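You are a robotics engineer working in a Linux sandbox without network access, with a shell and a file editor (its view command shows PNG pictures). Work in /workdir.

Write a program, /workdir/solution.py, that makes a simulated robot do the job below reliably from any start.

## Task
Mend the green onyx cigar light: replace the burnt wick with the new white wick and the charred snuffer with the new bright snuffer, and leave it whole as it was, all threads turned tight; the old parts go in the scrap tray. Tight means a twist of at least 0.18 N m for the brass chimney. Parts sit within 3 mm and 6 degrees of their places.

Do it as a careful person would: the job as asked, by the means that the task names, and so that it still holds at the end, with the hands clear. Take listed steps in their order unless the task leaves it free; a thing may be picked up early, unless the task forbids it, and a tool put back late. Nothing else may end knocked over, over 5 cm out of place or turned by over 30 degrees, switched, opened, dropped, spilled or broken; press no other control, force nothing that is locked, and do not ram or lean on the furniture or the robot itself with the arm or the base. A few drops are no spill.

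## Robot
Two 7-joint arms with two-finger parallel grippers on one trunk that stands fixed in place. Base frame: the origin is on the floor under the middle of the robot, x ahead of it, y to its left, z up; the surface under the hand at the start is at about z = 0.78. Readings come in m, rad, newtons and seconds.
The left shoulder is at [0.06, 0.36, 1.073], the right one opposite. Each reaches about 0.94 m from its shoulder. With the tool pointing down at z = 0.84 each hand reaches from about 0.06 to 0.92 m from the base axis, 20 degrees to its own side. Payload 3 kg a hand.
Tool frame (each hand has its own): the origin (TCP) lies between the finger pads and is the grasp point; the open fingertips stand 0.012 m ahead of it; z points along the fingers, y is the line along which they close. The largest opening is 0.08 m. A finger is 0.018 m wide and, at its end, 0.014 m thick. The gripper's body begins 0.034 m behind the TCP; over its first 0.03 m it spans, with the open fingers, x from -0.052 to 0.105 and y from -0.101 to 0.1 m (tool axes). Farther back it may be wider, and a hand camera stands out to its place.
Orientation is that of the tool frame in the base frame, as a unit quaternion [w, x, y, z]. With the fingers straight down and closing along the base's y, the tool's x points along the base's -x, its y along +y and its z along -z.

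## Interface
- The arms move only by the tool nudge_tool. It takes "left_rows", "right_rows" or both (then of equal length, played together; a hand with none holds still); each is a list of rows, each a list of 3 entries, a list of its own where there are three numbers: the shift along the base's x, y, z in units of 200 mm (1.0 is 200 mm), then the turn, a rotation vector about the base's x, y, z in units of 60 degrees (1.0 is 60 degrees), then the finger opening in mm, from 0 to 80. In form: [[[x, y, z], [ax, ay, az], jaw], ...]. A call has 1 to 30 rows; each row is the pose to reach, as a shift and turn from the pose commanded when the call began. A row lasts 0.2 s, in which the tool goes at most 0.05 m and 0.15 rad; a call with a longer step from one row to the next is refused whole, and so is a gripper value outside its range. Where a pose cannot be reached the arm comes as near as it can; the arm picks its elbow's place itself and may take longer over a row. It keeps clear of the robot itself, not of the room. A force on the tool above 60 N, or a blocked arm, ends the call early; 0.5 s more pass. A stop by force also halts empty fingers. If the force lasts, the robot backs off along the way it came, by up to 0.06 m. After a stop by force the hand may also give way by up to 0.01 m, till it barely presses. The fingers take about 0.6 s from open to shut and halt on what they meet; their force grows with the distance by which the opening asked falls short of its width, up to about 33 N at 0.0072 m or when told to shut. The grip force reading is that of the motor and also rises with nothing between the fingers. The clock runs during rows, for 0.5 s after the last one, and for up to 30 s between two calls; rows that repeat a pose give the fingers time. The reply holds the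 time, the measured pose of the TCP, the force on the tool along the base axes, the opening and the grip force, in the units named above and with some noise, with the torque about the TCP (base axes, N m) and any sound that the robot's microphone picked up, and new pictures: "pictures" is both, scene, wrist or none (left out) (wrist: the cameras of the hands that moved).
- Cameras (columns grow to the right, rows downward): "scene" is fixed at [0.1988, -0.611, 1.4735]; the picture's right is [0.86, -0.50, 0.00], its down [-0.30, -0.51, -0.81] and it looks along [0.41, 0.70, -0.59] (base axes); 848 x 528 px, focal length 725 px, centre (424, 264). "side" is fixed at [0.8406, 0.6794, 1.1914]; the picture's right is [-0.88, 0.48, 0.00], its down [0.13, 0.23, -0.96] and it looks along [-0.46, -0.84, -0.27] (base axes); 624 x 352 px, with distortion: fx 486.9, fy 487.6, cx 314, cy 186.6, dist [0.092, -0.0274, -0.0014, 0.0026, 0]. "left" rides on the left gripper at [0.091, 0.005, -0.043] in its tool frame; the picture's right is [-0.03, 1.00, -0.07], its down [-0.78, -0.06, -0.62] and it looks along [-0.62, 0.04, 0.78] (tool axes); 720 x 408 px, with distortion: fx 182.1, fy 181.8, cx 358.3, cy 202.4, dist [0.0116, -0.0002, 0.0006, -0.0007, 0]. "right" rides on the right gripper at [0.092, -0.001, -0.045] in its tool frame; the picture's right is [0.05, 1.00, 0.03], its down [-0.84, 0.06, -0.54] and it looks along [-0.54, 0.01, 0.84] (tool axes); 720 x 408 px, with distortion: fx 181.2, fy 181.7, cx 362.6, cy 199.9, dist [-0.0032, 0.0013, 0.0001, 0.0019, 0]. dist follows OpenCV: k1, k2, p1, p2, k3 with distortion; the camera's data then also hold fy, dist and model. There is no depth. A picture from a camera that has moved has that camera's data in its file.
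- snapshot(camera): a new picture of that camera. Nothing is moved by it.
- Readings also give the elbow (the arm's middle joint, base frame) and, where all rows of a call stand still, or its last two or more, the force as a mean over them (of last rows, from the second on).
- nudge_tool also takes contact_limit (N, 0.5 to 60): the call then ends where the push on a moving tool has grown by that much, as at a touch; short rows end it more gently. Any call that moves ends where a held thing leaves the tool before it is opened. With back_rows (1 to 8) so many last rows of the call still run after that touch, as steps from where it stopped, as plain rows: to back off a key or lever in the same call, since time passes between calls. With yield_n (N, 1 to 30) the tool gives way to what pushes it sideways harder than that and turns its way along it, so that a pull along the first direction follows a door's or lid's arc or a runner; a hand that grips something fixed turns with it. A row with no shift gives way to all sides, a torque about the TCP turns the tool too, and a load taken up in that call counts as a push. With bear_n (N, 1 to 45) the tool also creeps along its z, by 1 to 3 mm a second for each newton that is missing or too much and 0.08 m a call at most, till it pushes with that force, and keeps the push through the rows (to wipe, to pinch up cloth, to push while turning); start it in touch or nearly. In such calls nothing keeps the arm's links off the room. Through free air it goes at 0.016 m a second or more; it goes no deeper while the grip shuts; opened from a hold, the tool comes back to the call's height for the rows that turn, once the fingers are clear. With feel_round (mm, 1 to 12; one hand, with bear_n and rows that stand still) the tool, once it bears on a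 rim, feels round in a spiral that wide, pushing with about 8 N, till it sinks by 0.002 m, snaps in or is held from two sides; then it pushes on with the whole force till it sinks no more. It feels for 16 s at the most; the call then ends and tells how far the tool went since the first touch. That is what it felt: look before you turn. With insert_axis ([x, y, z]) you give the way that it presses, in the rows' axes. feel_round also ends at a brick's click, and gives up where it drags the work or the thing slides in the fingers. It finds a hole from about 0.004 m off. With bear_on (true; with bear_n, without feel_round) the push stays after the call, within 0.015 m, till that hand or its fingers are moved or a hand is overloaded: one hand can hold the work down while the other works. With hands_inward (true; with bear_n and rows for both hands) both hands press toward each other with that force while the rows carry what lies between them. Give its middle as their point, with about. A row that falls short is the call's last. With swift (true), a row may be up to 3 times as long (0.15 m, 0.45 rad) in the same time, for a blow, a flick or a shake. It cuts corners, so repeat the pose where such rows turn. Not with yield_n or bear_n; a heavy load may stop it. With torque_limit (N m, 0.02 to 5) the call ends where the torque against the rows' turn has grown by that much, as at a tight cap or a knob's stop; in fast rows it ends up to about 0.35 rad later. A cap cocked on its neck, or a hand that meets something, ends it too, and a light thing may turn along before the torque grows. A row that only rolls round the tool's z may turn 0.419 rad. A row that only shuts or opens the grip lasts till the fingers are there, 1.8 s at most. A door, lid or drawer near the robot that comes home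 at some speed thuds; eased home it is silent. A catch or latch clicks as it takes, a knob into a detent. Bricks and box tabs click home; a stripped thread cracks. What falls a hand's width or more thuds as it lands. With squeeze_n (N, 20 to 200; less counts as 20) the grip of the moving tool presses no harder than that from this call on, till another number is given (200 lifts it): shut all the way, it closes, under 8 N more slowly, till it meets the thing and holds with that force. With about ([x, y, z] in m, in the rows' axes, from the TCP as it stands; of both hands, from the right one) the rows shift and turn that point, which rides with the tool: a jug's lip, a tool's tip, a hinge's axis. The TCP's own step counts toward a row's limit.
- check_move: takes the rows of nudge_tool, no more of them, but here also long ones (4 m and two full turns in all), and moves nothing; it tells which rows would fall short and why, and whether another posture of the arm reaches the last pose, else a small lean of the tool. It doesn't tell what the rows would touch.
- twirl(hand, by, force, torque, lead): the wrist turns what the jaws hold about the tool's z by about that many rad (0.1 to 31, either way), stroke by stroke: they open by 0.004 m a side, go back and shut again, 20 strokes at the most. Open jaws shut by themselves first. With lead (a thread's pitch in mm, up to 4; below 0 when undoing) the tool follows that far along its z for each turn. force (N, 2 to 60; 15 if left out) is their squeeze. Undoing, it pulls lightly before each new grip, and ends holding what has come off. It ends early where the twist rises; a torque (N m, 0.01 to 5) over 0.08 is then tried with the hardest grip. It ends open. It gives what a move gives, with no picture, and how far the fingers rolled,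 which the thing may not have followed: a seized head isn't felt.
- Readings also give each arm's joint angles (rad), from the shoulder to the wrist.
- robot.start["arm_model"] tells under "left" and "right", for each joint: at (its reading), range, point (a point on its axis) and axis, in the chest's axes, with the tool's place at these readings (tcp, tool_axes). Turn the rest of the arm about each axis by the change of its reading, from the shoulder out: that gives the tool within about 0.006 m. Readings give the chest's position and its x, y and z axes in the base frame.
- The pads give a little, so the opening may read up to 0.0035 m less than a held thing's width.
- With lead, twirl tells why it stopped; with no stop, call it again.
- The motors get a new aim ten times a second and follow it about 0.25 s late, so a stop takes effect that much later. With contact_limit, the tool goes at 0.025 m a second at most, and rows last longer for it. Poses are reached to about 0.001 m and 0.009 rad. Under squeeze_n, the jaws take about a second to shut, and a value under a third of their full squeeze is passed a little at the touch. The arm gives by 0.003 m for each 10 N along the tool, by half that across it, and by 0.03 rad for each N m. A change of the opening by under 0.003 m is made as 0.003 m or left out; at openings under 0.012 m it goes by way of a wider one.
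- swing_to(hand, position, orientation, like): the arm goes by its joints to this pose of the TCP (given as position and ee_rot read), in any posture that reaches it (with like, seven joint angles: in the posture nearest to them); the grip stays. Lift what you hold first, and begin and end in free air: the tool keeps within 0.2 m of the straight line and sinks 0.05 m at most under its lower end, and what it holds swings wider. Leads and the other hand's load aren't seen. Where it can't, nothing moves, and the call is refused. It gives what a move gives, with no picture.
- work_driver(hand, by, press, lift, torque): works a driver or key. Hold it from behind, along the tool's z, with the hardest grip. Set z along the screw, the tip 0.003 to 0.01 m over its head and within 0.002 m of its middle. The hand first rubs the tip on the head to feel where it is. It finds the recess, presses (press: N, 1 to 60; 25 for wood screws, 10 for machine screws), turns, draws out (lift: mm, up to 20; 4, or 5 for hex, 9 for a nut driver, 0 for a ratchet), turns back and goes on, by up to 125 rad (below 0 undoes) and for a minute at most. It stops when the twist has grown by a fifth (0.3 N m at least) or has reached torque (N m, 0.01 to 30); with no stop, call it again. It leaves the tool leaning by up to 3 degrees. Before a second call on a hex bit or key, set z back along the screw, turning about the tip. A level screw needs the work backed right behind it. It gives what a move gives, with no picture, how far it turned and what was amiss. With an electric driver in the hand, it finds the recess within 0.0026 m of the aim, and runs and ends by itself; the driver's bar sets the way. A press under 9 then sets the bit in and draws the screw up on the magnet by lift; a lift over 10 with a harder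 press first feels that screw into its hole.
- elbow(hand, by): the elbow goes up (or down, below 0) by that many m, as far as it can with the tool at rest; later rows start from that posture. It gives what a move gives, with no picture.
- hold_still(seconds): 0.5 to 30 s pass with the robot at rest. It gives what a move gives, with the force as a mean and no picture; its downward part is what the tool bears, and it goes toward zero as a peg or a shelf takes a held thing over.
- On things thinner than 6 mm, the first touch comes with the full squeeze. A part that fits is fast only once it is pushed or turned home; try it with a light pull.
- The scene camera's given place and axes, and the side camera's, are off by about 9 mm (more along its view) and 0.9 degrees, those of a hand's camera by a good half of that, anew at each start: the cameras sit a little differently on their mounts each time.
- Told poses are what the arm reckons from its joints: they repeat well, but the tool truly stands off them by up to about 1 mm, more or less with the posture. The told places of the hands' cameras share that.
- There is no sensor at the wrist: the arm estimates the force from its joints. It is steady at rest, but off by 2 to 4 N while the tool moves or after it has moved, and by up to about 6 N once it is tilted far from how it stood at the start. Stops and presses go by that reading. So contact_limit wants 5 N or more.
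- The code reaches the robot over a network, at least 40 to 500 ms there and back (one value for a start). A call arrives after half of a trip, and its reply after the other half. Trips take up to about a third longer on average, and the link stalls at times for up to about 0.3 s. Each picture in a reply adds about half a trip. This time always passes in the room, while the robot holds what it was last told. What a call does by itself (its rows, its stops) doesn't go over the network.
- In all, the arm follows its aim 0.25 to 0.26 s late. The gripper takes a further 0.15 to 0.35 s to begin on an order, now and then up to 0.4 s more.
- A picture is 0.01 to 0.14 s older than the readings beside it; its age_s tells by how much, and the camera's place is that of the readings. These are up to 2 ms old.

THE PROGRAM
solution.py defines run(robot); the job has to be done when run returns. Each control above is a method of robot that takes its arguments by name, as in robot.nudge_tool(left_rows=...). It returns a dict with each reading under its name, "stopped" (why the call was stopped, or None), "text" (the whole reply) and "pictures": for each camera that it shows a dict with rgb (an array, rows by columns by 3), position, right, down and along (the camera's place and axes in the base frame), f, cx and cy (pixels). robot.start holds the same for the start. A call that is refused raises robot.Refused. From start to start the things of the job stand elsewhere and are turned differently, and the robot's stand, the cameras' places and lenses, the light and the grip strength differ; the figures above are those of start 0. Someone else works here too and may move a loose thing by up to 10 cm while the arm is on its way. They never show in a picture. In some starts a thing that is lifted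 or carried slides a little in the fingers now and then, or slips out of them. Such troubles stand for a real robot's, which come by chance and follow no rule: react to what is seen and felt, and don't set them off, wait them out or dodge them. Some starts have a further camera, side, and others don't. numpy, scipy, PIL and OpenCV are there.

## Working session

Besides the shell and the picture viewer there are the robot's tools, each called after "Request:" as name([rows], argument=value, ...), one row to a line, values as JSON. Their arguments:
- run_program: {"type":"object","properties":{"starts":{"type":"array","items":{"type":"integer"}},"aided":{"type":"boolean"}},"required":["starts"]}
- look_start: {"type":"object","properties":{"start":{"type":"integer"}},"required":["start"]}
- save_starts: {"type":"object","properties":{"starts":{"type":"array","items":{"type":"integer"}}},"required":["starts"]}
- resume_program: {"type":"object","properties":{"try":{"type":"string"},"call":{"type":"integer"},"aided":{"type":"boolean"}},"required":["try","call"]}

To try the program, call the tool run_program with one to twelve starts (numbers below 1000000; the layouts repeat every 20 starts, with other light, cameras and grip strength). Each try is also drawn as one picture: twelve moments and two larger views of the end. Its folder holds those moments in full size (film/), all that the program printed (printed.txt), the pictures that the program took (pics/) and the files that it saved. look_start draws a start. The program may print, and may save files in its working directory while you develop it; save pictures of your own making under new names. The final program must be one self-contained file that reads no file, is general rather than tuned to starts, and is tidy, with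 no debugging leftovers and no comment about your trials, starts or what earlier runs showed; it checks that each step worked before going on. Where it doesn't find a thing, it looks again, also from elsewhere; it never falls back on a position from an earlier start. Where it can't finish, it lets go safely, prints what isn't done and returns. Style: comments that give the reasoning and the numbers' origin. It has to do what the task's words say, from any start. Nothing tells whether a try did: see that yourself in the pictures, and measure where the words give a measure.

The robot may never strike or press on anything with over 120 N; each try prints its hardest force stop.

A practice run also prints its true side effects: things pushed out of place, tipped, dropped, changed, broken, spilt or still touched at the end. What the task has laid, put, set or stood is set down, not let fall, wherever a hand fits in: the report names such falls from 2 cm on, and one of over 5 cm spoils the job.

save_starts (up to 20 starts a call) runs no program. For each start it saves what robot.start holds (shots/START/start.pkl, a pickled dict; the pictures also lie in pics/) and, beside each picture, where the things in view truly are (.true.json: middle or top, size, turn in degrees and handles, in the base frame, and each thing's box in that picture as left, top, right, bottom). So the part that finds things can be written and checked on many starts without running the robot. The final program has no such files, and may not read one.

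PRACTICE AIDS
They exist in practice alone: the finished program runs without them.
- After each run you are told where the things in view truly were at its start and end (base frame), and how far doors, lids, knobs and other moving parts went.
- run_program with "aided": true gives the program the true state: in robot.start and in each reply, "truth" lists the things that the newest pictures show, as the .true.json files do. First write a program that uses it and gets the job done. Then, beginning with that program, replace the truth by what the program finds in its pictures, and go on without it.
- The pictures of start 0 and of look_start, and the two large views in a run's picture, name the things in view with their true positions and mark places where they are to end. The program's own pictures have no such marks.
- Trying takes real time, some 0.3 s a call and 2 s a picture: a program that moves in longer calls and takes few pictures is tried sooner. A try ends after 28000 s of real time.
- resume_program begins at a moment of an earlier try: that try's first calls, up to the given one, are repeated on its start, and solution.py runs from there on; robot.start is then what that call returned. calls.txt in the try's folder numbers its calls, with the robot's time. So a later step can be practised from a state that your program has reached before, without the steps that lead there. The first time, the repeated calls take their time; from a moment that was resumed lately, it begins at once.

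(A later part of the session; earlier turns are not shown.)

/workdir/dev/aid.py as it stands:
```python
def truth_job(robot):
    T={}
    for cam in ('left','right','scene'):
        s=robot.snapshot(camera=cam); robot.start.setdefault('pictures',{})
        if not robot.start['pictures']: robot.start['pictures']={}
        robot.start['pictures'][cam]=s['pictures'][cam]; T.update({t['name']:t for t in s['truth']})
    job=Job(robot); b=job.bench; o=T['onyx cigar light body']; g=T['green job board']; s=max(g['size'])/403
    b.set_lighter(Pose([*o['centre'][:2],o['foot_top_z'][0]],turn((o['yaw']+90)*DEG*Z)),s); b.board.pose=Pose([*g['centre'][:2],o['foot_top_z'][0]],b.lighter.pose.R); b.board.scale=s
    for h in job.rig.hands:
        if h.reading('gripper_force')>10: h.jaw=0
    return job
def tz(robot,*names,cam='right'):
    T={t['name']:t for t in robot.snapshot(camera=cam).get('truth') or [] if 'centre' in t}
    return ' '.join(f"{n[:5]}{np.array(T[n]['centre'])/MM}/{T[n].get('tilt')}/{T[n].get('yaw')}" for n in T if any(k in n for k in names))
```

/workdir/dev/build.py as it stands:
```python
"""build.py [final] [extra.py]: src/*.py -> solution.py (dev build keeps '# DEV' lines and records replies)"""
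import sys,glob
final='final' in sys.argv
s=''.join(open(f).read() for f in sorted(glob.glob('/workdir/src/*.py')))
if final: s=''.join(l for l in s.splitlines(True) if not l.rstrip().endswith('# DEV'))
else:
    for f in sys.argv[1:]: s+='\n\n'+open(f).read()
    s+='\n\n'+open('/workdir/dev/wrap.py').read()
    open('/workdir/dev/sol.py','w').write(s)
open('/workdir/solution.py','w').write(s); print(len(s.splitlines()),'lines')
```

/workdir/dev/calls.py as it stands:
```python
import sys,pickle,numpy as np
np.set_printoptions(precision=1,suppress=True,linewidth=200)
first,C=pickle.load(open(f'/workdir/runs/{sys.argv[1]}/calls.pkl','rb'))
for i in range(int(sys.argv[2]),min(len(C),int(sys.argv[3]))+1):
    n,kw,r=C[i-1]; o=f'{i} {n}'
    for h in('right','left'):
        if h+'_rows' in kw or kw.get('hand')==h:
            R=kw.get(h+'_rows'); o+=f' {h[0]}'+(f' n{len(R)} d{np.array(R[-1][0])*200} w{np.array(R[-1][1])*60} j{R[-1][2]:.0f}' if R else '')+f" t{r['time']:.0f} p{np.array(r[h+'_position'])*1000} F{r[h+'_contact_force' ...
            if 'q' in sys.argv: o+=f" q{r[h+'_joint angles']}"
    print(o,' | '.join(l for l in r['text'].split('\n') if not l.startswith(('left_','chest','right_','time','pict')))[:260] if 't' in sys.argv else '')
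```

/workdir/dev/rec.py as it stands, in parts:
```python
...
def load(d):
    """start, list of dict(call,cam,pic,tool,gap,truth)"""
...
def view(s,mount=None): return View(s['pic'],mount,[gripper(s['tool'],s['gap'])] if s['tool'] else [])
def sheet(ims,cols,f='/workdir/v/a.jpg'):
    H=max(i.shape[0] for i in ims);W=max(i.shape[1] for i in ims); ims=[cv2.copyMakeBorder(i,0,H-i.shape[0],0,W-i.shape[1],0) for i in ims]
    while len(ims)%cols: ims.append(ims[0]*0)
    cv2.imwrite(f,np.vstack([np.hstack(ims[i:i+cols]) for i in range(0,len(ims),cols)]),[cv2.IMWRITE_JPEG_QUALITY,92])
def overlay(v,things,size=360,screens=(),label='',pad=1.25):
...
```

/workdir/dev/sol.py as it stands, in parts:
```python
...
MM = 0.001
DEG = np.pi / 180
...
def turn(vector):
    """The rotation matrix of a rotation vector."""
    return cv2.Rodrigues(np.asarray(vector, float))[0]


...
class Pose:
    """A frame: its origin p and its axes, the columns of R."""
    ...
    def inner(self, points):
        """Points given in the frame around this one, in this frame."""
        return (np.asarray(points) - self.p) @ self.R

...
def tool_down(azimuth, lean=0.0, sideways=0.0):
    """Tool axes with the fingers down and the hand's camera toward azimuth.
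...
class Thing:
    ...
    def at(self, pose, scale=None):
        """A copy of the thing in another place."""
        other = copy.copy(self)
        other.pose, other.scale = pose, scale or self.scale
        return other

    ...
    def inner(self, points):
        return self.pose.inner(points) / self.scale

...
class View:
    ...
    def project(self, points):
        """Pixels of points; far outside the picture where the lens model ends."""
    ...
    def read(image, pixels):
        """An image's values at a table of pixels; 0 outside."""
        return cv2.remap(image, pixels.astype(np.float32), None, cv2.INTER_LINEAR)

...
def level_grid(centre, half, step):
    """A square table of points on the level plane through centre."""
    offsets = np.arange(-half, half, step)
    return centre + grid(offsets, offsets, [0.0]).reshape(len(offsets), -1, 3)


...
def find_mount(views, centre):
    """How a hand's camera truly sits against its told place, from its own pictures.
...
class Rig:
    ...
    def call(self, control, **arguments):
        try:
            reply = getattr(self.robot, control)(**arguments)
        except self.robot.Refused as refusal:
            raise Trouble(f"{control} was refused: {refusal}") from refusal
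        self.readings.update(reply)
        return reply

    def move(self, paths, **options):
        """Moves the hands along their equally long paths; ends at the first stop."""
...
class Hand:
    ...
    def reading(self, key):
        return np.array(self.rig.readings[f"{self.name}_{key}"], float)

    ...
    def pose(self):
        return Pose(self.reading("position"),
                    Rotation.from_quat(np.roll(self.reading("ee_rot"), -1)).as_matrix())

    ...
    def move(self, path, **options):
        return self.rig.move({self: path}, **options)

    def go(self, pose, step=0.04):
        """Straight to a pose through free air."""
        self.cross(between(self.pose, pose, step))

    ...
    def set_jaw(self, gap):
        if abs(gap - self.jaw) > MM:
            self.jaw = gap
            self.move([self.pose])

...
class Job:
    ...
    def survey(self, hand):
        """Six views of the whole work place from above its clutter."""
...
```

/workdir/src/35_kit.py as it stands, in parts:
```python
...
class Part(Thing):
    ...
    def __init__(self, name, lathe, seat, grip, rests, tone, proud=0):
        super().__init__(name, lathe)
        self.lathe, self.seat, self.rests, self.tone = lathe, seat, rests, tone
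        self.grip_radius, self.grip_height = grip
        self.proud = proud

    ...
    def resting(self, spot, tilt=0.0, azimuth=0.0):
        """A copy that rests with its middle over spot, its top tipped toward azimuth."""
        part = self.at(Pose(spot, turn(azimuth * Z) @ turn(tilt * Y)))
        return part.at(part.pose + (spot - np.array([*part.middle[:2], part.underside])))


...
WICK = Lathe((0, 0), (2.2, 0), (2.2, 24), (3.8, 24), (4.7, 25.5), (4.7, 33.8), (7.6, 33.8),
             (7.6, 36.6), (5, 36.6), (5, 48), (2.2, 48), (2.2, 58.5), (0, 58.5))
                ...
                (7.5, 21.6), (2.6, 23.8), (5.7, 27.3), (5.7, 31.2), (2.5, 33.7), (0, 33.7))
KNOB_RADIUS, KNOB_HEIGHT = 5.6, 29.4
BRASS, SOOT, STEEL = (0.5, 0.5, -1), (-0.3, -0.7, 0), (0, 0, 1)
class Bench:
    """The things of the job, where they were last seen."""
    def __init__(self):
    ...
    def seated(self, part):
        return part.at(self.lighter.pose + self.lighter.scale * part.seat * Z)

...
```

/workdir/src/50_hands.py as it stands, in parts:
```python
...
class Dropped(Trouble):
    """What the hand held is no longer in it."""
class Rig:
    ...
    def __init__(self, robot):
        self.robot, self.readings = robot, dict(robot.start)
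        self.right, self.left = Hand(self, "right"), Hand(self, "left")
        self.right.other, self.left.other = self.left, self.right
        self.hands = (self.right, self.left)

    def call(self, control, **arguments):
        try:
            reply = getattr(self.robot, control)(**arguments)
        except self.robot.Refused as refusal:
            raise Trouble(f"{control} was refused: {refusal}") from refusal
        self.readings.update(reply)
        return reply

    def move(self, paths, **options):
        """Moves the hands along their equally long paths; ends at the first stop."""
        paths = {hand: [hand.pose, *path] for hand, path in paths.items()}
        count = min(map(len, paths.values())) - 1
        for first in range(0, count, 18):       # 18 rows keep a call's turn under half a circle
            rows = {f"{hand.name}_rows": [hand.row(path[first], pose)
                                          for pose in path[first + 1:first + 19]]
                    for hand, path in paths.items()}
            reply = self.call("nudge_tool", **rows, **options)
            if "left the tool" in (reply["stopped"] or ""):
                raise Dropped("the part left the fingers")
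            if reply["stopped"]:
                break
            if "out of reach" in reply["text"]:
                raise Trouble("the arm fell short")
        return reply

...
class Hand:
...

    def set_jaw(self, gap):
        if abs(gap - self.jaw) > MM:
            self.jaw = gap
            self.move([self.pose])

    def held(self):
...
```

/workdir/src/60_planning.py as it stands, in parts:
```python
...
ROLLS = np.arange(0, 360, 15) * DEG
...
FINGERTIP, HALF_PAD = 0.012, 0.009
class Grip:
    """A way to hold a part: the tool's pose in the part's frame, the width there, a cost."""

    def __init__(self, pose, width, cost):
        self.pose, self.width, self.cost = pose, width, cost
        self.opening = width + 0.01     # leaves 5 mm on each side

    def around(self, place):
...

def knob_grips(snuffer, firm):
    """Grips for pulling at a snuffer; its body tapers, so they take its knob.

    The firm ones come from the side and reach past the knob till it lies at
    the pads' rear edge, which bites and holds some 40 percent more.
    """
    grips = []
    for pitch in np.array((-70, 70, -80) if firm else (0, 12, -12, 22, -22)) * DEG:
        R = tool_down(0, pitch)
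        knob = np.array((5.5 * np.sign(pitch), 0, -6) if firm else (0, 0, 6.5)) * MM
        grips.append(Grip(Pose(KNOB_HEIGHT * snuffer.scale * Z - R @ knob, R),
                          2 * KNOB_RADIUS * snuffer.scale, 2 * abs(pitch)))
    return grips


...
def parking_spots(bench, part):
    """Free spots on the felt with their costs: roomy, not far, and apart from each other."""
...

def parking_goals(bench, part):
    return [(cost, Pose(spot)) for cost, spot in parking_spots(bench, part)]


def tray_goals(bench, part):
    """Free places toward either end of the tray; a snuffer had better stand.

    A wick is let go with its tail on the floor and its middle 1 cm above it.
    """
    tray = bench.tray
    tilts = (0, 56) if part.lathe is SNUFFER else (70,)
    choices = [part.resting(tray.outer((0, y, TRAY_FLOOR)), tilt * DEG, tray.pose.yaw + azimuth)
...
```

```bash
cd /workdir && dev/lg 031_start0 124 400; cat runs/031_start0/printed.txt | tail -5
```

```text
[125] left collar E[0.6 -0.85 0.8 ] tilt 0/0
[129] locate chimney [(0.95), (0.42), (0.9)] 0.95 0.69 E[0.31 0.38 1.15] tilt 0/0
[129] plan chimney right 1.53
[131] hover 0.95 [0.04 0.18 -0.07] E[0.35 0.56 1.08] tilt 0/0
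[133] grip chimney right pitch 0.00 off [0.48 -0.14 0.28] gap -1.20 [0.5 1.1 0.4] G 33.2
[136] lighter 0.65 1.05 [0.2 0.36 0. ] E[0.43 0.03 1.02]
[136] held E[0.74 -0.08 1.38] tilt 0/0
[138] insert chimney 4.63 [-0.09 0.12 4.64] [0.6 0.6 1.4]
[139] tighten -3.40 time: 453.5 | fingers rolled: 15.882 | strokes: 6
[140] tighten -1.60 time: 522.5 | fingers rolled: 9.233 | strokes: 7
[143] left chimney E[0.59 -0.63 0.48] tilt 0/0
[148] locate bright snuffer [(0.81), (0.63), (0.51), (0.61)] 0.81 0.59 E[0.93 -0.54 0.53] tilt 0/0
[148] plan bright snuffer right 3.42
[150] hover 0.68 [-0.02 0.29 -0.08] E[0.91 -0.24 0.45] tilt 0/0
[152] grip bright snuffer right pitch 0.00 off [0.39 0.04 0.09] gap -1.06 [0.9 0.5 1.2] G 33.1
[155] lighter 0.54 1.05 [0.73 0.03 0. ] E[0.16 0.06 1.02]
[155] held E[0.42 -0.35 0.15] tilt 0/0
[157] insert bright snuffer 4.50 [0.15 -0.41 4.55] [0.7 0.9 0.7]
[158] felt [1.15 -0.91 0.25] time: 570.7 | right joints allow a turn about the tool's z of: [1.571, -4.887] | the right tool went since the first touch: [0.0007, -0.0008, -0.0005]
[161] left bright snuffer E[1.31 -0.84 -1.05] tilt 0/0
[165] dome -1.93
[170] push [0.4 -0.3 -0.7] [-0.1 -0.3 14.5]
[172] -> nudge_tool None snap
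[180] lighter 0.63 1.05 [0.24 -0.47 0. ] E[0.4 0.59 1.02]
[181] cpu 51.57
```

View /workdir/runs/031_start0/film.png

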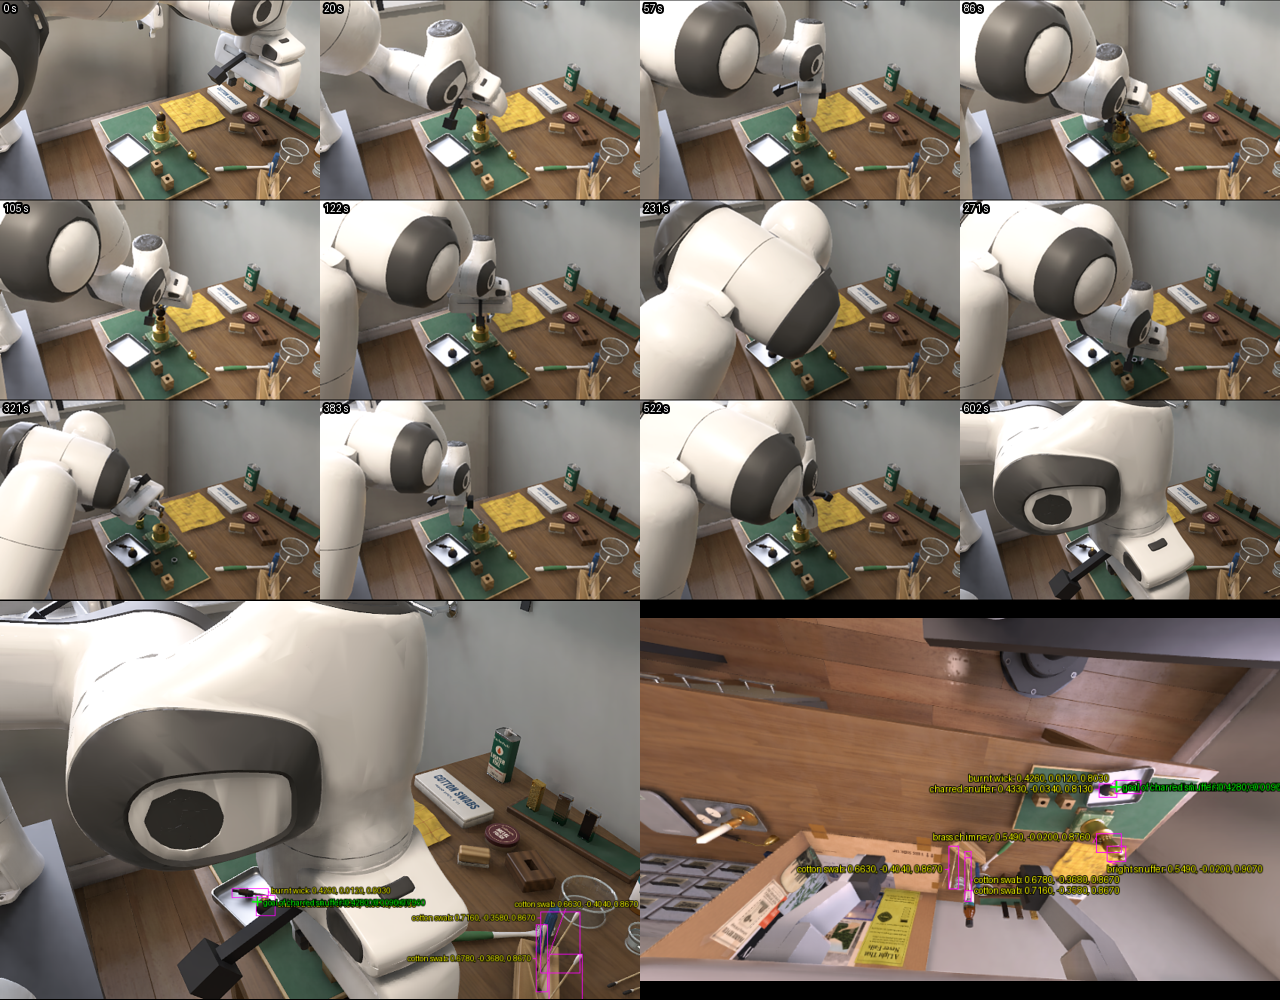

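```bash
cd /workdir && dev/lg 031_start0 95 200 | head -16; python3 dev/calls.py 031_start0 138 141 q t; python3 - <<'E'
import pickle
f,C=pickle.load(open('/workdir/runs/031_start0/calls.pkl','rb'))
for i in (139,140): print(C[i-1][1]); print('\n'.join(l for l in C[i-1][2]['text'].split('\n') if not l.startswith(('left','chest'))))
E
```

```text
[95] hover 0.67 [0.16 -0.07 -0.17] E[-0.66 0.67 0.71] tilt 89/90
[97] grip white wick right pitch 80.00 off [-0.06 0.1 0.52] gap -0.88 [0.4 1.1 1.2] G 33.1
[101] lighter 0.37 1.05 [-0.49 0.59 0. ] E[-0.28 0.65 1.02]
[101] held E[0.67 0.78 -0.8 ] tilt 0/1
[104] insert white wick -1.77 [0.31 0.29 -1.76] [-0.8 1.1 3.6]
[107] left white wick E[-0.03 0.85 -0.46] tilt 0/0
[113] locate collar [(0.77), (0.5)] 0.77 0.25 E[0.77 -0.02 0.67] tilt 0/0
[113] plan collar right 2.71
[115] hover 0.55 [-0.14 0.11 -0.08] E[0.63 0.09 0.6 ] tilt 0/0
[117] grip collar right pitch 0.00 off [0.56 0.02 0.6 ] gap -0.66 [1.3 0.2 1.8] G 32.9
[120] lighter 0.59 1.05 [0.51 -0.98 0. ] E[0.23 -0.33 1.02]
[120] held E[0.63 -0.59 1.09] tilt 0/0
[122] insert collar -0.91 [0.36 -0.47 -0.9 ] [0.1 0.9 4. ]
[125] left collar E[0.6 -0.85 0.8 ] tilt 0/0
[129] locate chimney [(0.95), (0.42), (0.9)] 0.95 0.69 E[0.31 0.38 1.15] tilt 0/0
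[129] plan chimney right 1.53
138 nudge_tool r n18 d[ -0.3   0.5 -38. ] w[-0.1  0.3 -0.1] j0 t391 p[548.6 -19.3 901.2] F[0.6, 0.6, 1.4] g29.4/33.0 q[0.572, 0.367, 0.037, 2.04, -0.017, 0.74, 1.674] right joints allow a turn about the tool's z of: [0.524, -5.934] | stopped in row 15 (right hand): the force on the tool changed by as much as was asked; the commanded pose now lies on the row's line, as far along as the tool got
139 twirl r t454 p[549.4 -19.9 897.8] F[1.0, 0.3, -0.1] g45.5/0.0 q[0.644, 0.37, -0.037, 2.049, 0.016, 0.717, 1.831] fingers rolled: 15.882 | strokes: 6
140 twirl r t522 p[549.  -19.5 896.2] F[-0.5, 0.7, -0.6] g45.5/0.0 q[-0.005, 0.461, 0.637, 2.035, -0.4, 0.766, -2.1] fingers rolled: 9.233 | strokes: 7
141 nudge_tool r n1 d[0. 0. 0.] w[0. 0. 0.] j56 t524 p[549.  -19.5 896.2] F[-0.5, 0.7, -0.6] g55.8/0.1 q[-0.005, 0.461, 0.637, 2.035, -0.4, 0.766, -2.1] right joints allow a turn about the tool's z of: [4.538, -1.92]
{'hand': 'right', 'by': 31, 'force': 20, 'torque': 0.3, 'lead': np.float64(1.5716992080498555)}
time: 453.5
right_position: [0.5494, -0.0199, 0.8978]
right_ee_rot: [0.002, 0.578, 0.816, 0.002]
right_contact_force: [1.0, 0.3, -0.1]
right_mean force: [0.88, 0.26, -0.08]
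right_wrist_torque: [-0.3, -0.04, 0.14]
right_finger_gap: 0.0455
right_gripper_force: 0.0
right_joint angles: [0.644, 0.37, -0.037, 2.049, 0.016, 0.717, 1.831]
right_elbow: [0.215, -0.248, 1.3381]
fingers rolled: 15.882
strokes: 6
{'hand': 'right', 'by': 31, 'force': 20, 'torque': 0.3, 'lead': np.float64(1.5716992080498555)}
time: 522.5
right_position: [0.549, -0.0195, 0.8962]
right_ee_rot: [0.001, 0.996, -0.084, 0.002]
right_contact_force: [-0.5, 0.7, -0.6]
right_mean force: [-0.5, 0.69, -0.51]
right_wrist_torque: [-0.33, -0.09, 0.05]
right_finger_gap: 0.0455
right_gripper_force: 0.0
right_joint angles: [-0.005, 0.461, 0.637, 2.035, -0.4, 0.766, -2.1]
right_elbow: [0.2599, -0.3121, 1.3271]
fingers rolled: 9.233
strokes: 7
```

```bash
cd /workdir && cat > dev/x_t.py <<'E'
def run(robot):
    job=truth_job(robot); rig=job.rig; R=rig.right; b=job.bench
    print(tz(robot,'chimney','onyx'))
    def T(n=4):
        t=[]
        for i in range(n): rig.call('hold_still',seconds=0.5); t.append(R.reading('wrist_torque')[2])
        return np.array(t)
    def roll(a,dz=0,step=.4,**kw):
        s=R.pose; n=int(abs(a)/step)+1
        return R.move([Pose(s.p+dz*t*Z,s.R@turn(a*t*Z)) for t in np.r_[1:n+1,n]/n],**kw)
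    print('rest',T(8))
    t=[]
    for i in range(4): rig.call('hold_still',seconds=3); t.append(R.reading('wrist_torque')[2])
    print('rest 3s',t)
    R.jaw=R.gap
    roll(-4.5); print('after -',T(6))
    roll(.3); print('after +',T(6))
    R.set_jaw(0); print('shut',T(6))
    for i in range(9):
        roll(.45,-.0001); t=T(5); print(i,t,round(t.mean(),2),tz(robot,'chimney','onyx'),R.reading('contact_force'))
    R.set_jaw(.04);print('open',T(6)); roll(-4.3);roll(.3); R.set_jaw(0)
    for i in range(8):
        roll(.45,-.0001); t=T(5); print(i,t,round(t.mean(),2),tz(robot,'chimney','onyx'),R.reading('contact_force'))
    R.set_jaw(.04);print('open',T(6))
E
python3 dev/build.py dev/aid.py dev/x_t.py
```

```text
1710 lines
```

Request:
resume_program(try="runs/031_start0", call=139, aided=true)

```text
start 0: the program ran to its end; ended at 640 s after 173 calls; force stops 0; side effects: the hand isn't clear of dl wick; picture: runs/032_start0/film.png
truly, at the start (base frame, m): white wick middle [0.594, -0.194, 0.8], turned 13.0 degrees; brass chimney middle [0.549, -0.019, 0.876], turned -91.0 degrees; bright snuffer middle [0.598, -0.135, 0.809], turned -81.0 degrees; charred snuffer middle [0.549, -0.019, 0.907], turned -91.0 degrees; scrap top [0.427, -0.009, 0.796], turned -168.0 degrees; cotton swab middle [0.678, -0.368, 0.867], turned 131.0 degrees; cotton swab middle [0.716, -0.358, 0.867], turned 131.0 degrees; cotton swab middle [0.663, -0.404, 0.867], turned 131.0 degrees; small screwdriver middle [0.736, -0.329, 0.851], turned -29.0 degrees; wooden tool block middle [0.697, -0.363, 0.802], turned -49.0 degrees; toothbrush middle [0.728, -0.251, 0.789], turned -26.0 degrees; yellow polishing cloth middle [0.75, 0.075, 0.781], its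 own corners [[0.657, 0.181, 0.781], [0.643, -0.013, 0.781], [0.837, -0.028, 0.781], [0.851, 0.166, 0.781]], 100% lying open; onyx cigar light body middle [0.549, -0.019, 0.835], turned -91.0 degrees; felt polishing block middle [0.825, -0.102, 0.794], turned -41.0 degrees; glass soaking dish middle [0.896, -0.288, 0.803], turned -94.0 degrees; spirit bottle cap middle [0.991, -0.334, 0.905], turned -37.0 degrees
truly, at the end (base frame, m): white wick middle [0.549, -0.019, 0.858], turned 41.0 degrees; brass chimney middle [0.549, -0.019, 0.876], turned 33.0 degrees; bright snuffer middle [0.598, -0.135, 0.809], turned -81.0 degrees; burnt wick middle [0.425, 0.012, 0.803], turned -83.0 degrees; charred snuffer middle [0.433, -0.034, 0.813], turned -63.0 degrees; scrap top [0.427, -0.009, 0.796], turned -168.0 degrees; onyx cigar light body middle [0.549, -0.019, 0.835], turned -92.0 degrees; green job board middle [0.498, -0.018, 0.804], turned -91.0 degrees; scrap tray middle [0.427, -0.009, 0.801], turned -168.0 degrees; yellow polishing cloth middle [0.75, 0.075, 0.781], its own corners [[0.657, 0.181, 0.781], [0.643, -0.013, 0.781], [0.837, -0.028, 0.781], [0.851, 0.166, 0.781]], 100% lying open; toothbrush middle [0.728, -0.251, 0.789], turned -26.0 degrees; felt polishing block middle [0.825, -0.102, 0.794], turned -41.0 degrees; small screwdriver middle [0.736, -0.329, 0.851], turned -29.0 degrees; cotton swab middle [0.678, -0.368, 0.867], turned 131.0 degrees; cotton swab middle [0.716, -0.358, 0.867], turned 131.0 degrees; polish tin lid middle [0.913, -0.086, 0.797], turned -89.0 degrees
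truly, parts that move: swab tin lid turns from 0 (shut) to 102 (open) degrees: -0 at the start, -0 to -0 on the way, -0 at the end
brass[549. -19. 877.]/0/-55.0 onyx [549. -19. 835.]/0/-91.0
rest [0.16 0.15 0.14 0.14 0.14 0.15 0.14 0.14]
rest 3s [np.float64(0.14), np.float64(0.14), np.float64(0.15), np.float64(0.14)]
after - [0.1  0.1  0.09 0.1  0.1  0.1 ]
after + [0.28 0.27 0.28 0.28 0.28 0.28]
shut [0.19 0.19 0.18 0.18 0.17 0.17]
0 [0.06 0.07 0.07 0.07 0.06] 0.07 brass[549. -19. 877.]/0/-81.0 onyx [549. -19. 835.]/0/-91.0 [ 0.2  1.4 -0.8]
1 [0.02 0.01 0.04 0.03 0.03] 0.03 brass[549. -19. 877.]/0/-107.0 onyx [549. -19. 835.]/0/-91.0 [-0.8  1.1 -0.1]
2 [0.08 0.08 0.08 0.09 0.08] 0.08 brass[549. -19. 876.]/0/-132.0 onyx [549. -19. 835.]/0/-91.0 [-0.1  0.4 -0.6]
3 [0.05 0.05 0.06 0.06 0.07] 0.06 brass[549. -19. 876.]/0/-158.0 onyx [549. -19. 835.]/0/-91.0 [0.2 1.2 0.5]
4 [0.13 0.13 0.13 0.14 0.15] 0.14 brass[549. -19. 876.]/0/176.0 onyx [549. -19. 835.]/0/-91.0 [-0.6  0.7  0.3]
5 [0.11 0.15 0.15 0.14 0.14] 0.14 brass[549. -19. 876.]/0/150.0 onyx [549. -19. 835.]/0/-91.0 [-0.8  1.7 -0.2]
6 [0.18 0.19 0.19 0.18 0.19] 0.19 brass[549. -19. 876.]/0/124.0 onyx [549. -19. 835.]/0/-91.0 [-0.7 -0.1 -1.4]
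7 [0.16 0.18 0.19 0.19 0.19] 0.18 brass[548. -19. 876.]/0/99.0 onyx [548. -19. 835.]/0/-91.0 [1.7 0.8 0.8]
8 [0.17 0.2  0.22 0.22 0.21] 0.2 brass[548. -19. 876.]/0/73.0 onyx [548. -19. 835.]/0/-91.0 [1.1 1.4 0.9]
open [0.26 0.26 0.27 0.28 0.28 0.27]
0 [0.11 0.11 0.12 0.14 0.14] 0.12 brass[548. -19. 876.]/0/47.0 onyx [548. -19. 835.]/0/-91.0 [0.4 0.6 0.7]
1 [0.13 0.16 0.18 0.18 0.19] 0.17 brass[549. -19. 876.]/0/40.0 onyx [549. -19. 835.]/0/-92.0 [ 1.6 -0.3  0.7]
2 [0.15 0.16 0.15 0.16 0.18] 0.16 brass[549. -19. 876.]/0/33.0 onyx [549. -19. 835.]/0/-92.0 [0.  2.4 0.4]
3 [0.26 0.23 0.24 0.24 0.23] 0.24 brass[549. -19. 876.]/0/33.0 onyx [549. -19. 835.]/0/-92.0 [ 0.3  0.4 -0.8]
4 [0.28 0.26 0.27 0.27 0.25] 0.27 brass[549. -19. 876.]/0/33.0 onyx [549. -19. 835.]/0/-92.0 [ 0.6  0.6 -0.3]
5 [0.35 0.29 0.26 0.24 0.23] 0.27 brass[549. -19. 876.]/0/32.0 onyx [549. -19. 835.]/0/-92.0 [ 1.5 -0.3  0.3]
6 [0.28 0.27 0.28 0.28 0.29] 0.28 brass[549. -19. 876.]/0/32.0 onyx [549. -19. 835.]/0/-92.0 [-0.7 -1.   0.2]
7 [0.11 0.13 0.14 0.15 0.15] 0.14 brass[549. -19. 876.]/0/33.0 onyx [549. -19. 835.]/0/-92.0 [ 0.4 -0.3  0.7]
open [0.19 0.18 0.18 0.19 0.18 0.18]
```

```bash
cd /workdir && cat > dev/x_t.py <<'E'
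def run(robot):
    job=truth_job(robot); rig=job.rig; R=rig.right; b=job.bench
    print(tz(robot,'chimney','onyx'))
    T=lambda: R.reading('wrist_torque')[2]
    def roll(a,dz=0,step=.4,**kw):
        s=R.pose; n=int(abs(a)/step)+1
        return R.move([Pose(s.p+dz*t*Z,s.R@turn(a*t*Z)) for t in np.r_[1:n+1]/n],**kw)
    def seq(a,n): return np.array([(roll(a),T())[1] for i in range(n)])
    R.jaw=R.gap
    print('free +.02',T(),seq(.02,12)); print('free -.02',seq(-.02,6)); print('free +.02',seq(.02,6))
    for k in range(3):
        R.set_jaw(0); print('shut',T(),seq(.02,14),tz(robot,'chimney','onyx'),R.gap)
        R.set_jaw(.04); print('open',T())
    R.set_jaw(0); f=R.reading('contact_force'); z=R.pose.p[2]; o=[]
    for i in range(10):
        R.move([R.pose+-.001*Z]); o.append(((R.pose.p[2]-z)/MM,R.reading('contact_force')[2]-f[2]))
    print(np.array(o).T)
    R.set_jaw(.04); R.go(R.pose+.01*Z)
    for lim in (.1,.15,.2,.25,.3):
        R.set_jaw(0); q=R.reading('joint angles')[6]; t=T(); r=roll(.4,step=.02,torque_limit=lim); print(lim,t,T(),R.reading('joint angles')[6]-q,(r['stopped'] or '')[:70],tz(robot,'chimney')); R.set_jaw(.04)
E
python3 dev/build.py dev/aid.py dev/x_t.py
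```

```text
1706 lines
```

Request:
resume_program(try="runs/031_start0", call=140, aided=true)

```text
start 0: the program ran to its end; ended at 613 s after 112 calls; force stops 0; side effects: the hand isn't clear of dl wick; picture: runs/033_start0/film.png
truly, at the start (base frame, m): white wick middle [0.594, -0.194, 0.8], turned 13.0 degrees; brass chimney middle [0.549, -0.019, 0.876], turned -91.0 degrees; bright snuffer middle [0.598, -0.135, 0.809], turned -81.0 degrees; charred snuffer middle [0.549, -0.019, 0.907], turned -91.0 degrees; scrap top [0.427, -0.009, 0.796], turned -168.0 degrees; cotton swab middle [0.678, -0.368, 0.867], turned 131.0 degrees; cotton swab middle [0.716, -0.358, 0.867], turned 131.0 degrees; cotton swab middle [0.663, -0.404, 0.867], turned 131.0 degrees; small screwdriver middle [0.736, -0.329, 0.851], turned -29.0 degrees; wooden tool block middle [0.697, -0.363, 0.802], turned -49.0 degrees; toothbrush middle [0.728, -0.251, 0.789], turned -26.0 degrees; yellow polishing cloth middle [0.75, 0.075, 0.781], its own corners [[0.657, 0.181, 0.781], [0.643, -0.013, 0.781], [0.837, -0.028, 0.781], [0.851, 0.166, 0.781]], 100% lying open; onyx cigar light body middle [0.549, -0.019, 0.835], turned -91.0 degrees; felt polishing block middle [0.825, -0.102, 0.794], turned -41.0 degrees; glass soaking dish middle [0.896, -0.288, 0.803], turned -94.0 degrees; spirit bottle cap middle [0.991, -0.334, 0.905], turned -37.0 degrees
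truly, at the end (base frame, m): brass chimney middle [0.549, -0.019, 0.876], turned 33.0 degrees; bright snuffer middle [0.598, -0.135, 0.809], turned -81.0 degrees; burnt wick middle [0.426, 0.012, 0.803], turned -83.0 degrees; charred snuffer middle [0.433, -0.034, 0.813], turned -63.0 degrees; scrap top [0.428, -0.009, 0.796], turned -168.0 degrees; onyx cigar light body middle [0.549, -0.019, 0.835], turned -91.0 degrees; green job board middle [0.498, -0.018, 0.804], turned -91.0 degrees; scrap tray middle [0.428, -0.009, 0.801], turned -168.0 degrees; yellow polishing cloth middle [0.75, 0.075, 0.781], its own corners [[0.657, 0.181, 0.781], [0.643, -0.013, 0.781], [0.837, -0.028, 0.781], [0.851, 0.166, 0.781]], 100% lying open; toothbrush middle [0.728, -0.251, 0.789], turned -26.0 degrees; felt polishing block middle [0.825, -0.102, 0.794], turned -41.0 degrees; small screwdriver middle [0.736, -0.329, 0.851], turned -29.0 degrees; cotton swab middle [0.678, -0.368, 0.867], turned 131.0 degrees; cotton swab middle [0.716, -0.358, 0.867], turned 131.0 degrees; polish tin lid middle [0.913, -0.086, 0.797], turned -89.0 degrees; metal polish tin middle [0.913, -0.086, 0.789], turned -89.0 degrees
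brass[549. -19. 876.]/0/36.0 onyx [549. -19. 835.]/0/-92.0
free +.02 0.05 [ 0.14  0.08  0.12  0.16  0.02  0.16  0.19  0.21 -0.07  0.05  0.19  0.09]
free -.02 [0.16 0.17 0.21 0.12 0.1  0.08]
free +.02 [0.16 0.21 0.12 0.15 0.09 0.09]
shut 0.19 [0.27 0.29 0.31 0.3  0.35 0.34 0.27 0.26 0.24 0.15 0.12 0.   0.18 0.3 ] brass[549. -19. 876.]/0/36.0 onyx [549. -19. 835.]/0/-92.0 0.0297
open 0.08
shut 0.07 [0.36 0.47 0.64 0.67 0.51 0.51 0.56 0.44 0.38 0.59 0.42 0.36 0.45 0.32] brass[549. -19. 876.]/0/32.0 onyx [549. -19. 835.]/0/-92.0 0.0304
open 0.15
shut 0.19 [0.39 0.42 0.33 0.34 0.25 0.27 0.31 0.23 0.28 0.33 0.16 0.07 0.02 0.2 ] brass[549. -19. 876.]/0/32.0 onyx [549. -19. 835.]/0/-92.0 0.0294
open 0.0
[[ 0.   0.   0.   0.   0.   0.   0.   0.   0.   0. ]
 [ 2.4  4.6  6.8  8.9 10.9 13.  15.3 17.3 19.4 21.5]]
0.1 -0.07 0.04 0.0020000000000000018 stopped in row 2 (right hand): the torque grew by the amount asked; th brass[549. -19. 876.]/0/33.0
0.15 0.13 0.06 0.018000000000000016 stopped in row 3 (right hand): the torque grew by the amount asked; th brass[549. -19. 876.]/0/32.0
0.2 0.1 0.07 0.009000000000000119 stopped in row 3 (right hand): the torque grew by the amount asked; th brass[549. -19. 876.]/0/32.0
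0.25 0.08 0.09 0.006999999999999895 stopped in row 3 (right hand): the torque grew by the amount asked; th brass[549. -19. 876.]/0/32.0
0.3 0.08 0.14 0.0050000000000001155 stopped in row 3 (right hand): the torque grew by the amount asked; th brass[549. -19. 876.]/0/33.0
```

```bash
cd /workdir
cat > dev/x_t.py <<'E'
import sys
for d in ('016_start1','016_start5','016_start12','016_start19'):
    b,V,S=survey(d); T=S[-1]['truth']
    print(d,[(n,np.round(b.lighter.inner(T[n]['centre'])),T[n]['tilt'],T[n]['yaw']) for n in ('white wick','bright snuffer')],T['onyx cigar light body']['centre'])
ims=[]
for d in ('016_start1','016_start5','016_start12','016_start19'):
    b,V,S=survey(d); pl=level_grid(b.lighter.pose.p,.2,.0009)[::-1,::-1]; v=V[9]
    ims.append(v.read(v.rgb,v.project(pl))[...,::-1])
sheet(ims,4)
E
(echo "from rec import *"; cat dev/x_t.py) | dev/py -
```

```text
016_start1 [('white wick', array([-125., -136.,    8.]), 90, -135.0), ('bright snuffer', array([-106.,  -96.,   16.]), 0, 129.0)] [0.626, 0.079, 0.748]
016_start5 [('white wick', array([-70., -24.,   7.]), 90, 17.0), ('bright snuffer', array([ -30., -174.,   17.]), 0, 111.0)] [0.665, -0.041, 0.772]
016_start12 [('white wick', array([-121., -179.,    8.]), 90, -162.0), ('bright snuffer', array([ -73., -245.,    0.]), 117, 109.0)] [0.664, -0.053, 0.845]
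016_start19 [('white wick', array([-177., -104.,   16.]), 0, -105.0), ('bright snuffer', array([-123.,  -28.,   16.]), 0, 27.0)] [0.615, 0.067, 0.863]
```

View /workdir/v/a.jpg

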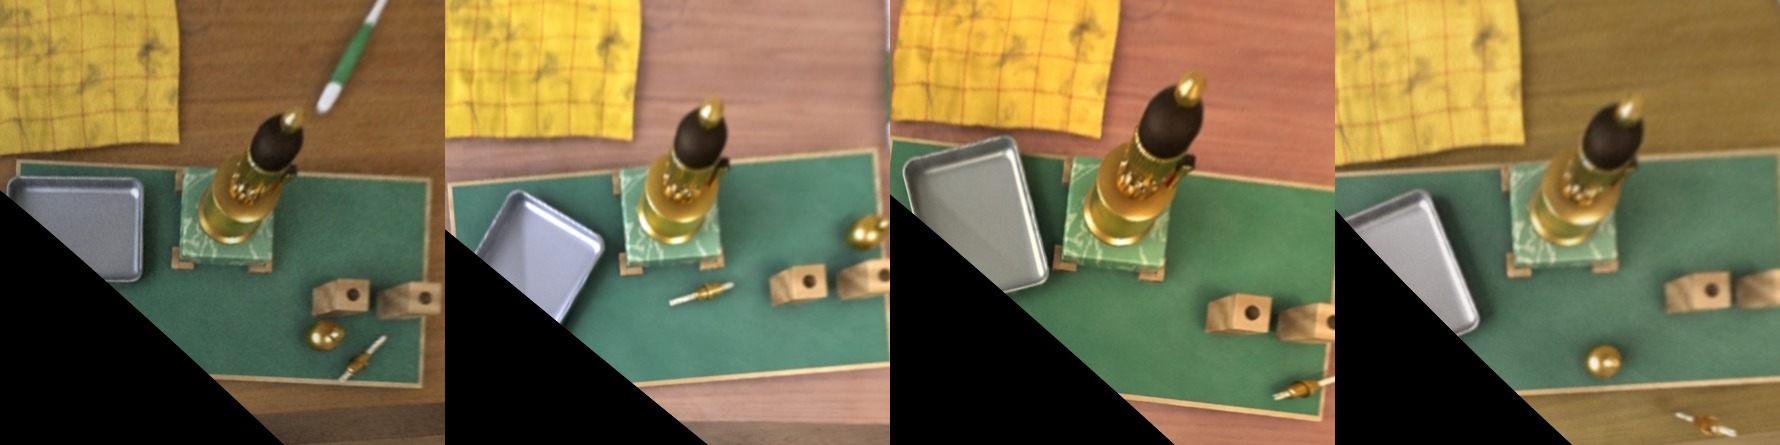

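```bash
cd /workdir && cp -r src /tmp/src_ctx3 && python3 - <<'E'
import re
def sub(f,a,b,n=1):
    s=open(f).read(); assert s.count(a)>=1,(f,a); open(f,'w').write(s.replace(a,b) if n==0 else s.replace(a,b,n))
H='src/50_hands.py'
sub(H,'''        self.robot, self.readings = robot, dict(robot.start)
''','''        self.robot, self.readings, self.sounds = robot, dict(robot.start), ""
''')
sub(H,'''        self.readings.update(reply)
        return reply
''','''        self.readings.update(reply)
        self.sounds += str(reply.get("heard") or "")
        if "left the tool" in (reply.get("stopped") or ""):
            raise Dropped("the part left the fingers")
        return reply
''')
sub(H,'''        for first in range(0, count, 18):       # 18 rows keep a call's turn under half a circle
''','''        for first in range(0, count, 30):       # a call takes 30 rows
''')
sub(H,'first + 19]]','first + 31]]')
sub(H,'''            if "left the tool" in (reply["stopped"] or ""):
                raise Dropped("the part left the fingers")
            if reply["stopped"]:
''','''            if reply["stopped"]:
''')
sub(H,'''    def set_jaw(self, gap):
        if abs(gap - self.jaw) > MM:
            self.jaw = gap
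            self.move([self.pose])
''','''    def roll(self, angle, rise=0.0, step=0.4, **options):
        """Rolls the tool about its own z, by step a row; tells whether it was stopped."""
        start, count = self.pose, int(abs(angle) / step) + 1
        return bool(self.move([Pose(start.p + t * rise * Z, start.R @ turn(t * angle * Z))
                               for t in np.arange(1, count + 1) / count], **options)["stopped"])

    @property
    def wrist(self):
        """How far the tool is rolled from the middle of the last joint's range."""
        return self.reading("joint angles")[6] - (self.arm.low[6] + self.arm.high[6]) / 2

    def set_jaw(self, gap, squeeze=200):
        self.jaw = gap
        self.move([self.pose], squeeze_n=squeeze)
''')
P='src/60_planning.py'
sub(P,'''    def __init__(self, pose, width, cost):
        self.pose, self.width, self.cost = pose, width, cost
        self.opening = width + 0.01     # leaves 5 mm on each side
''','''    def __init__(self, pose, width, cost, span=0.0):
        self.pose, self.width, self.cost = pose, width, cost
        self.opening = max(width, span) + 0.01      # leaves 5 mm on each side
''')
sub(P,'''def knob_grips(''','''def skew_grips(wick):
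    """Grips at a lying wick's flange, for when the hand has no room to stand square to it.

    The closing pads turn the wick straight.
    """
    grips, width = [], 2 * wick.lathe.radius * wick.scale
    for side, skew in itertools.product((1, -1), np.arange(-60, 61, 20) * DEG):
        R = tool_down(0, side * 90 * DEG) @ turn(skew * Z)
        tip = FLANGE_HEIGHT * wick.scale * Z + (width / 2 - 2 * MM) * R[:, 2]
        grips.append(Grip(Pose(tip - FINGERTIP * R[:, 2], R), width, 3 + 2 * abs(skew),
                          width / np.cos(skew) + 2 * HALF_PAD * abs(np.tan(skew))))
    return grips


def knob_grips(''')
sub(P,'''def parking_goals(bench, part):
    return [(cost, Pose(spot)) for cost, spot in parking_spots(bench, part)]
''','''def parking_goals(bench, part):
    """Places where a part can wait: standing if it can be, but a wick lying."""
    tilts = [90] if part.lathe is WICK else [tilt for tilt in part.rests if tilt <= 90]
    return [(cost + tilt / 10, part.resting(spot, tilt * DEG, azimuth).pose)
            for tilt in tilts for cost, spot in parking_spots(bench, part)[:2 if tilt else 4]
            for azimuth in (ROLLS[::4] if tilt else [0])]


def seat_goals(bench, part):
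    return [(0.0, bench.seated(part).pose)]
''')
sub('src/35_kit.py','KNOB_RADIUS, KNOB_HEIGHT = 5.6, 29.4','FLANGE_HEIGHT, KNOB_RADIUS, KNOB_HEIGHT = 35.2, 5.6, 29.4')
E
cat > /tmp/t.py <<'E'
from rec import *
st,S=load('031_start0')
print([(s['call'],s['cam']) for s in S])
m=find_mount([view(x) for x in S[2:8]],np.array([.498,-.018,.78]))
ims=[]
b=Bench()
for s in S:
    if s['call'] in (111,113,115,127,129,131):
        n,p=('steel wick collar',b.collar) if s['call']<120 else ('brass chimney',b.chimney)
        t=s['truth'][n]; print(t['size']); q=p.at(Pose(np.array(t['centre'])-p.lathe.top/2*.001045*Z+[.0005,0,.001]),.001045)
        ims.append(overlay(view(s,m),[q],300,label=s['call']))
sheet(ims,6)
E
dev/py /tmp/t.py
```

```text
[(2, 'right'), (4, 'left'), (7, 'right'), (9, 'right'), (11, 'right'), (13, 'right'), (15, 'right'), (17, 'right'), (19, 'right'), (21, 'right'), (23, 'right'), (45, 'right'), (49, 'right'), (51, 'right'), (60, 'right'), (64, 'right'), (67, 'right'), (72, 'right'), (76, 'right'), (78, 'right'), (84, 'right'), (88, 'right'), (90, 'right'), (93, 'right'), (95, 'right'), (101, 'right'), (107, 'right'), (110, 'right'), (113, 'right'), (115, 'right'), (120, 'right'), (125, 'right'), (127, 'right'), (129, 'right'), (131, 'right'), (136, 'right'), (143, 'right'), (145, 'right'), (148, 'right'), (150, 'right'), (155, 'right'), (161, 'right'), (178, 'right'), (180, 'right')]
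[0] mount 1406 1083 [ 3.29  5.88 -0.51] [ 0.34  0.12 -0.47] 0.73
[0.019, 0.019, 0.014]
[0.019, 0.019, 0.014]
[0.031, 0.031, 0.04]
[0.031, 0.031, 0.04]
[0.031, 0.031, 0.04]
```

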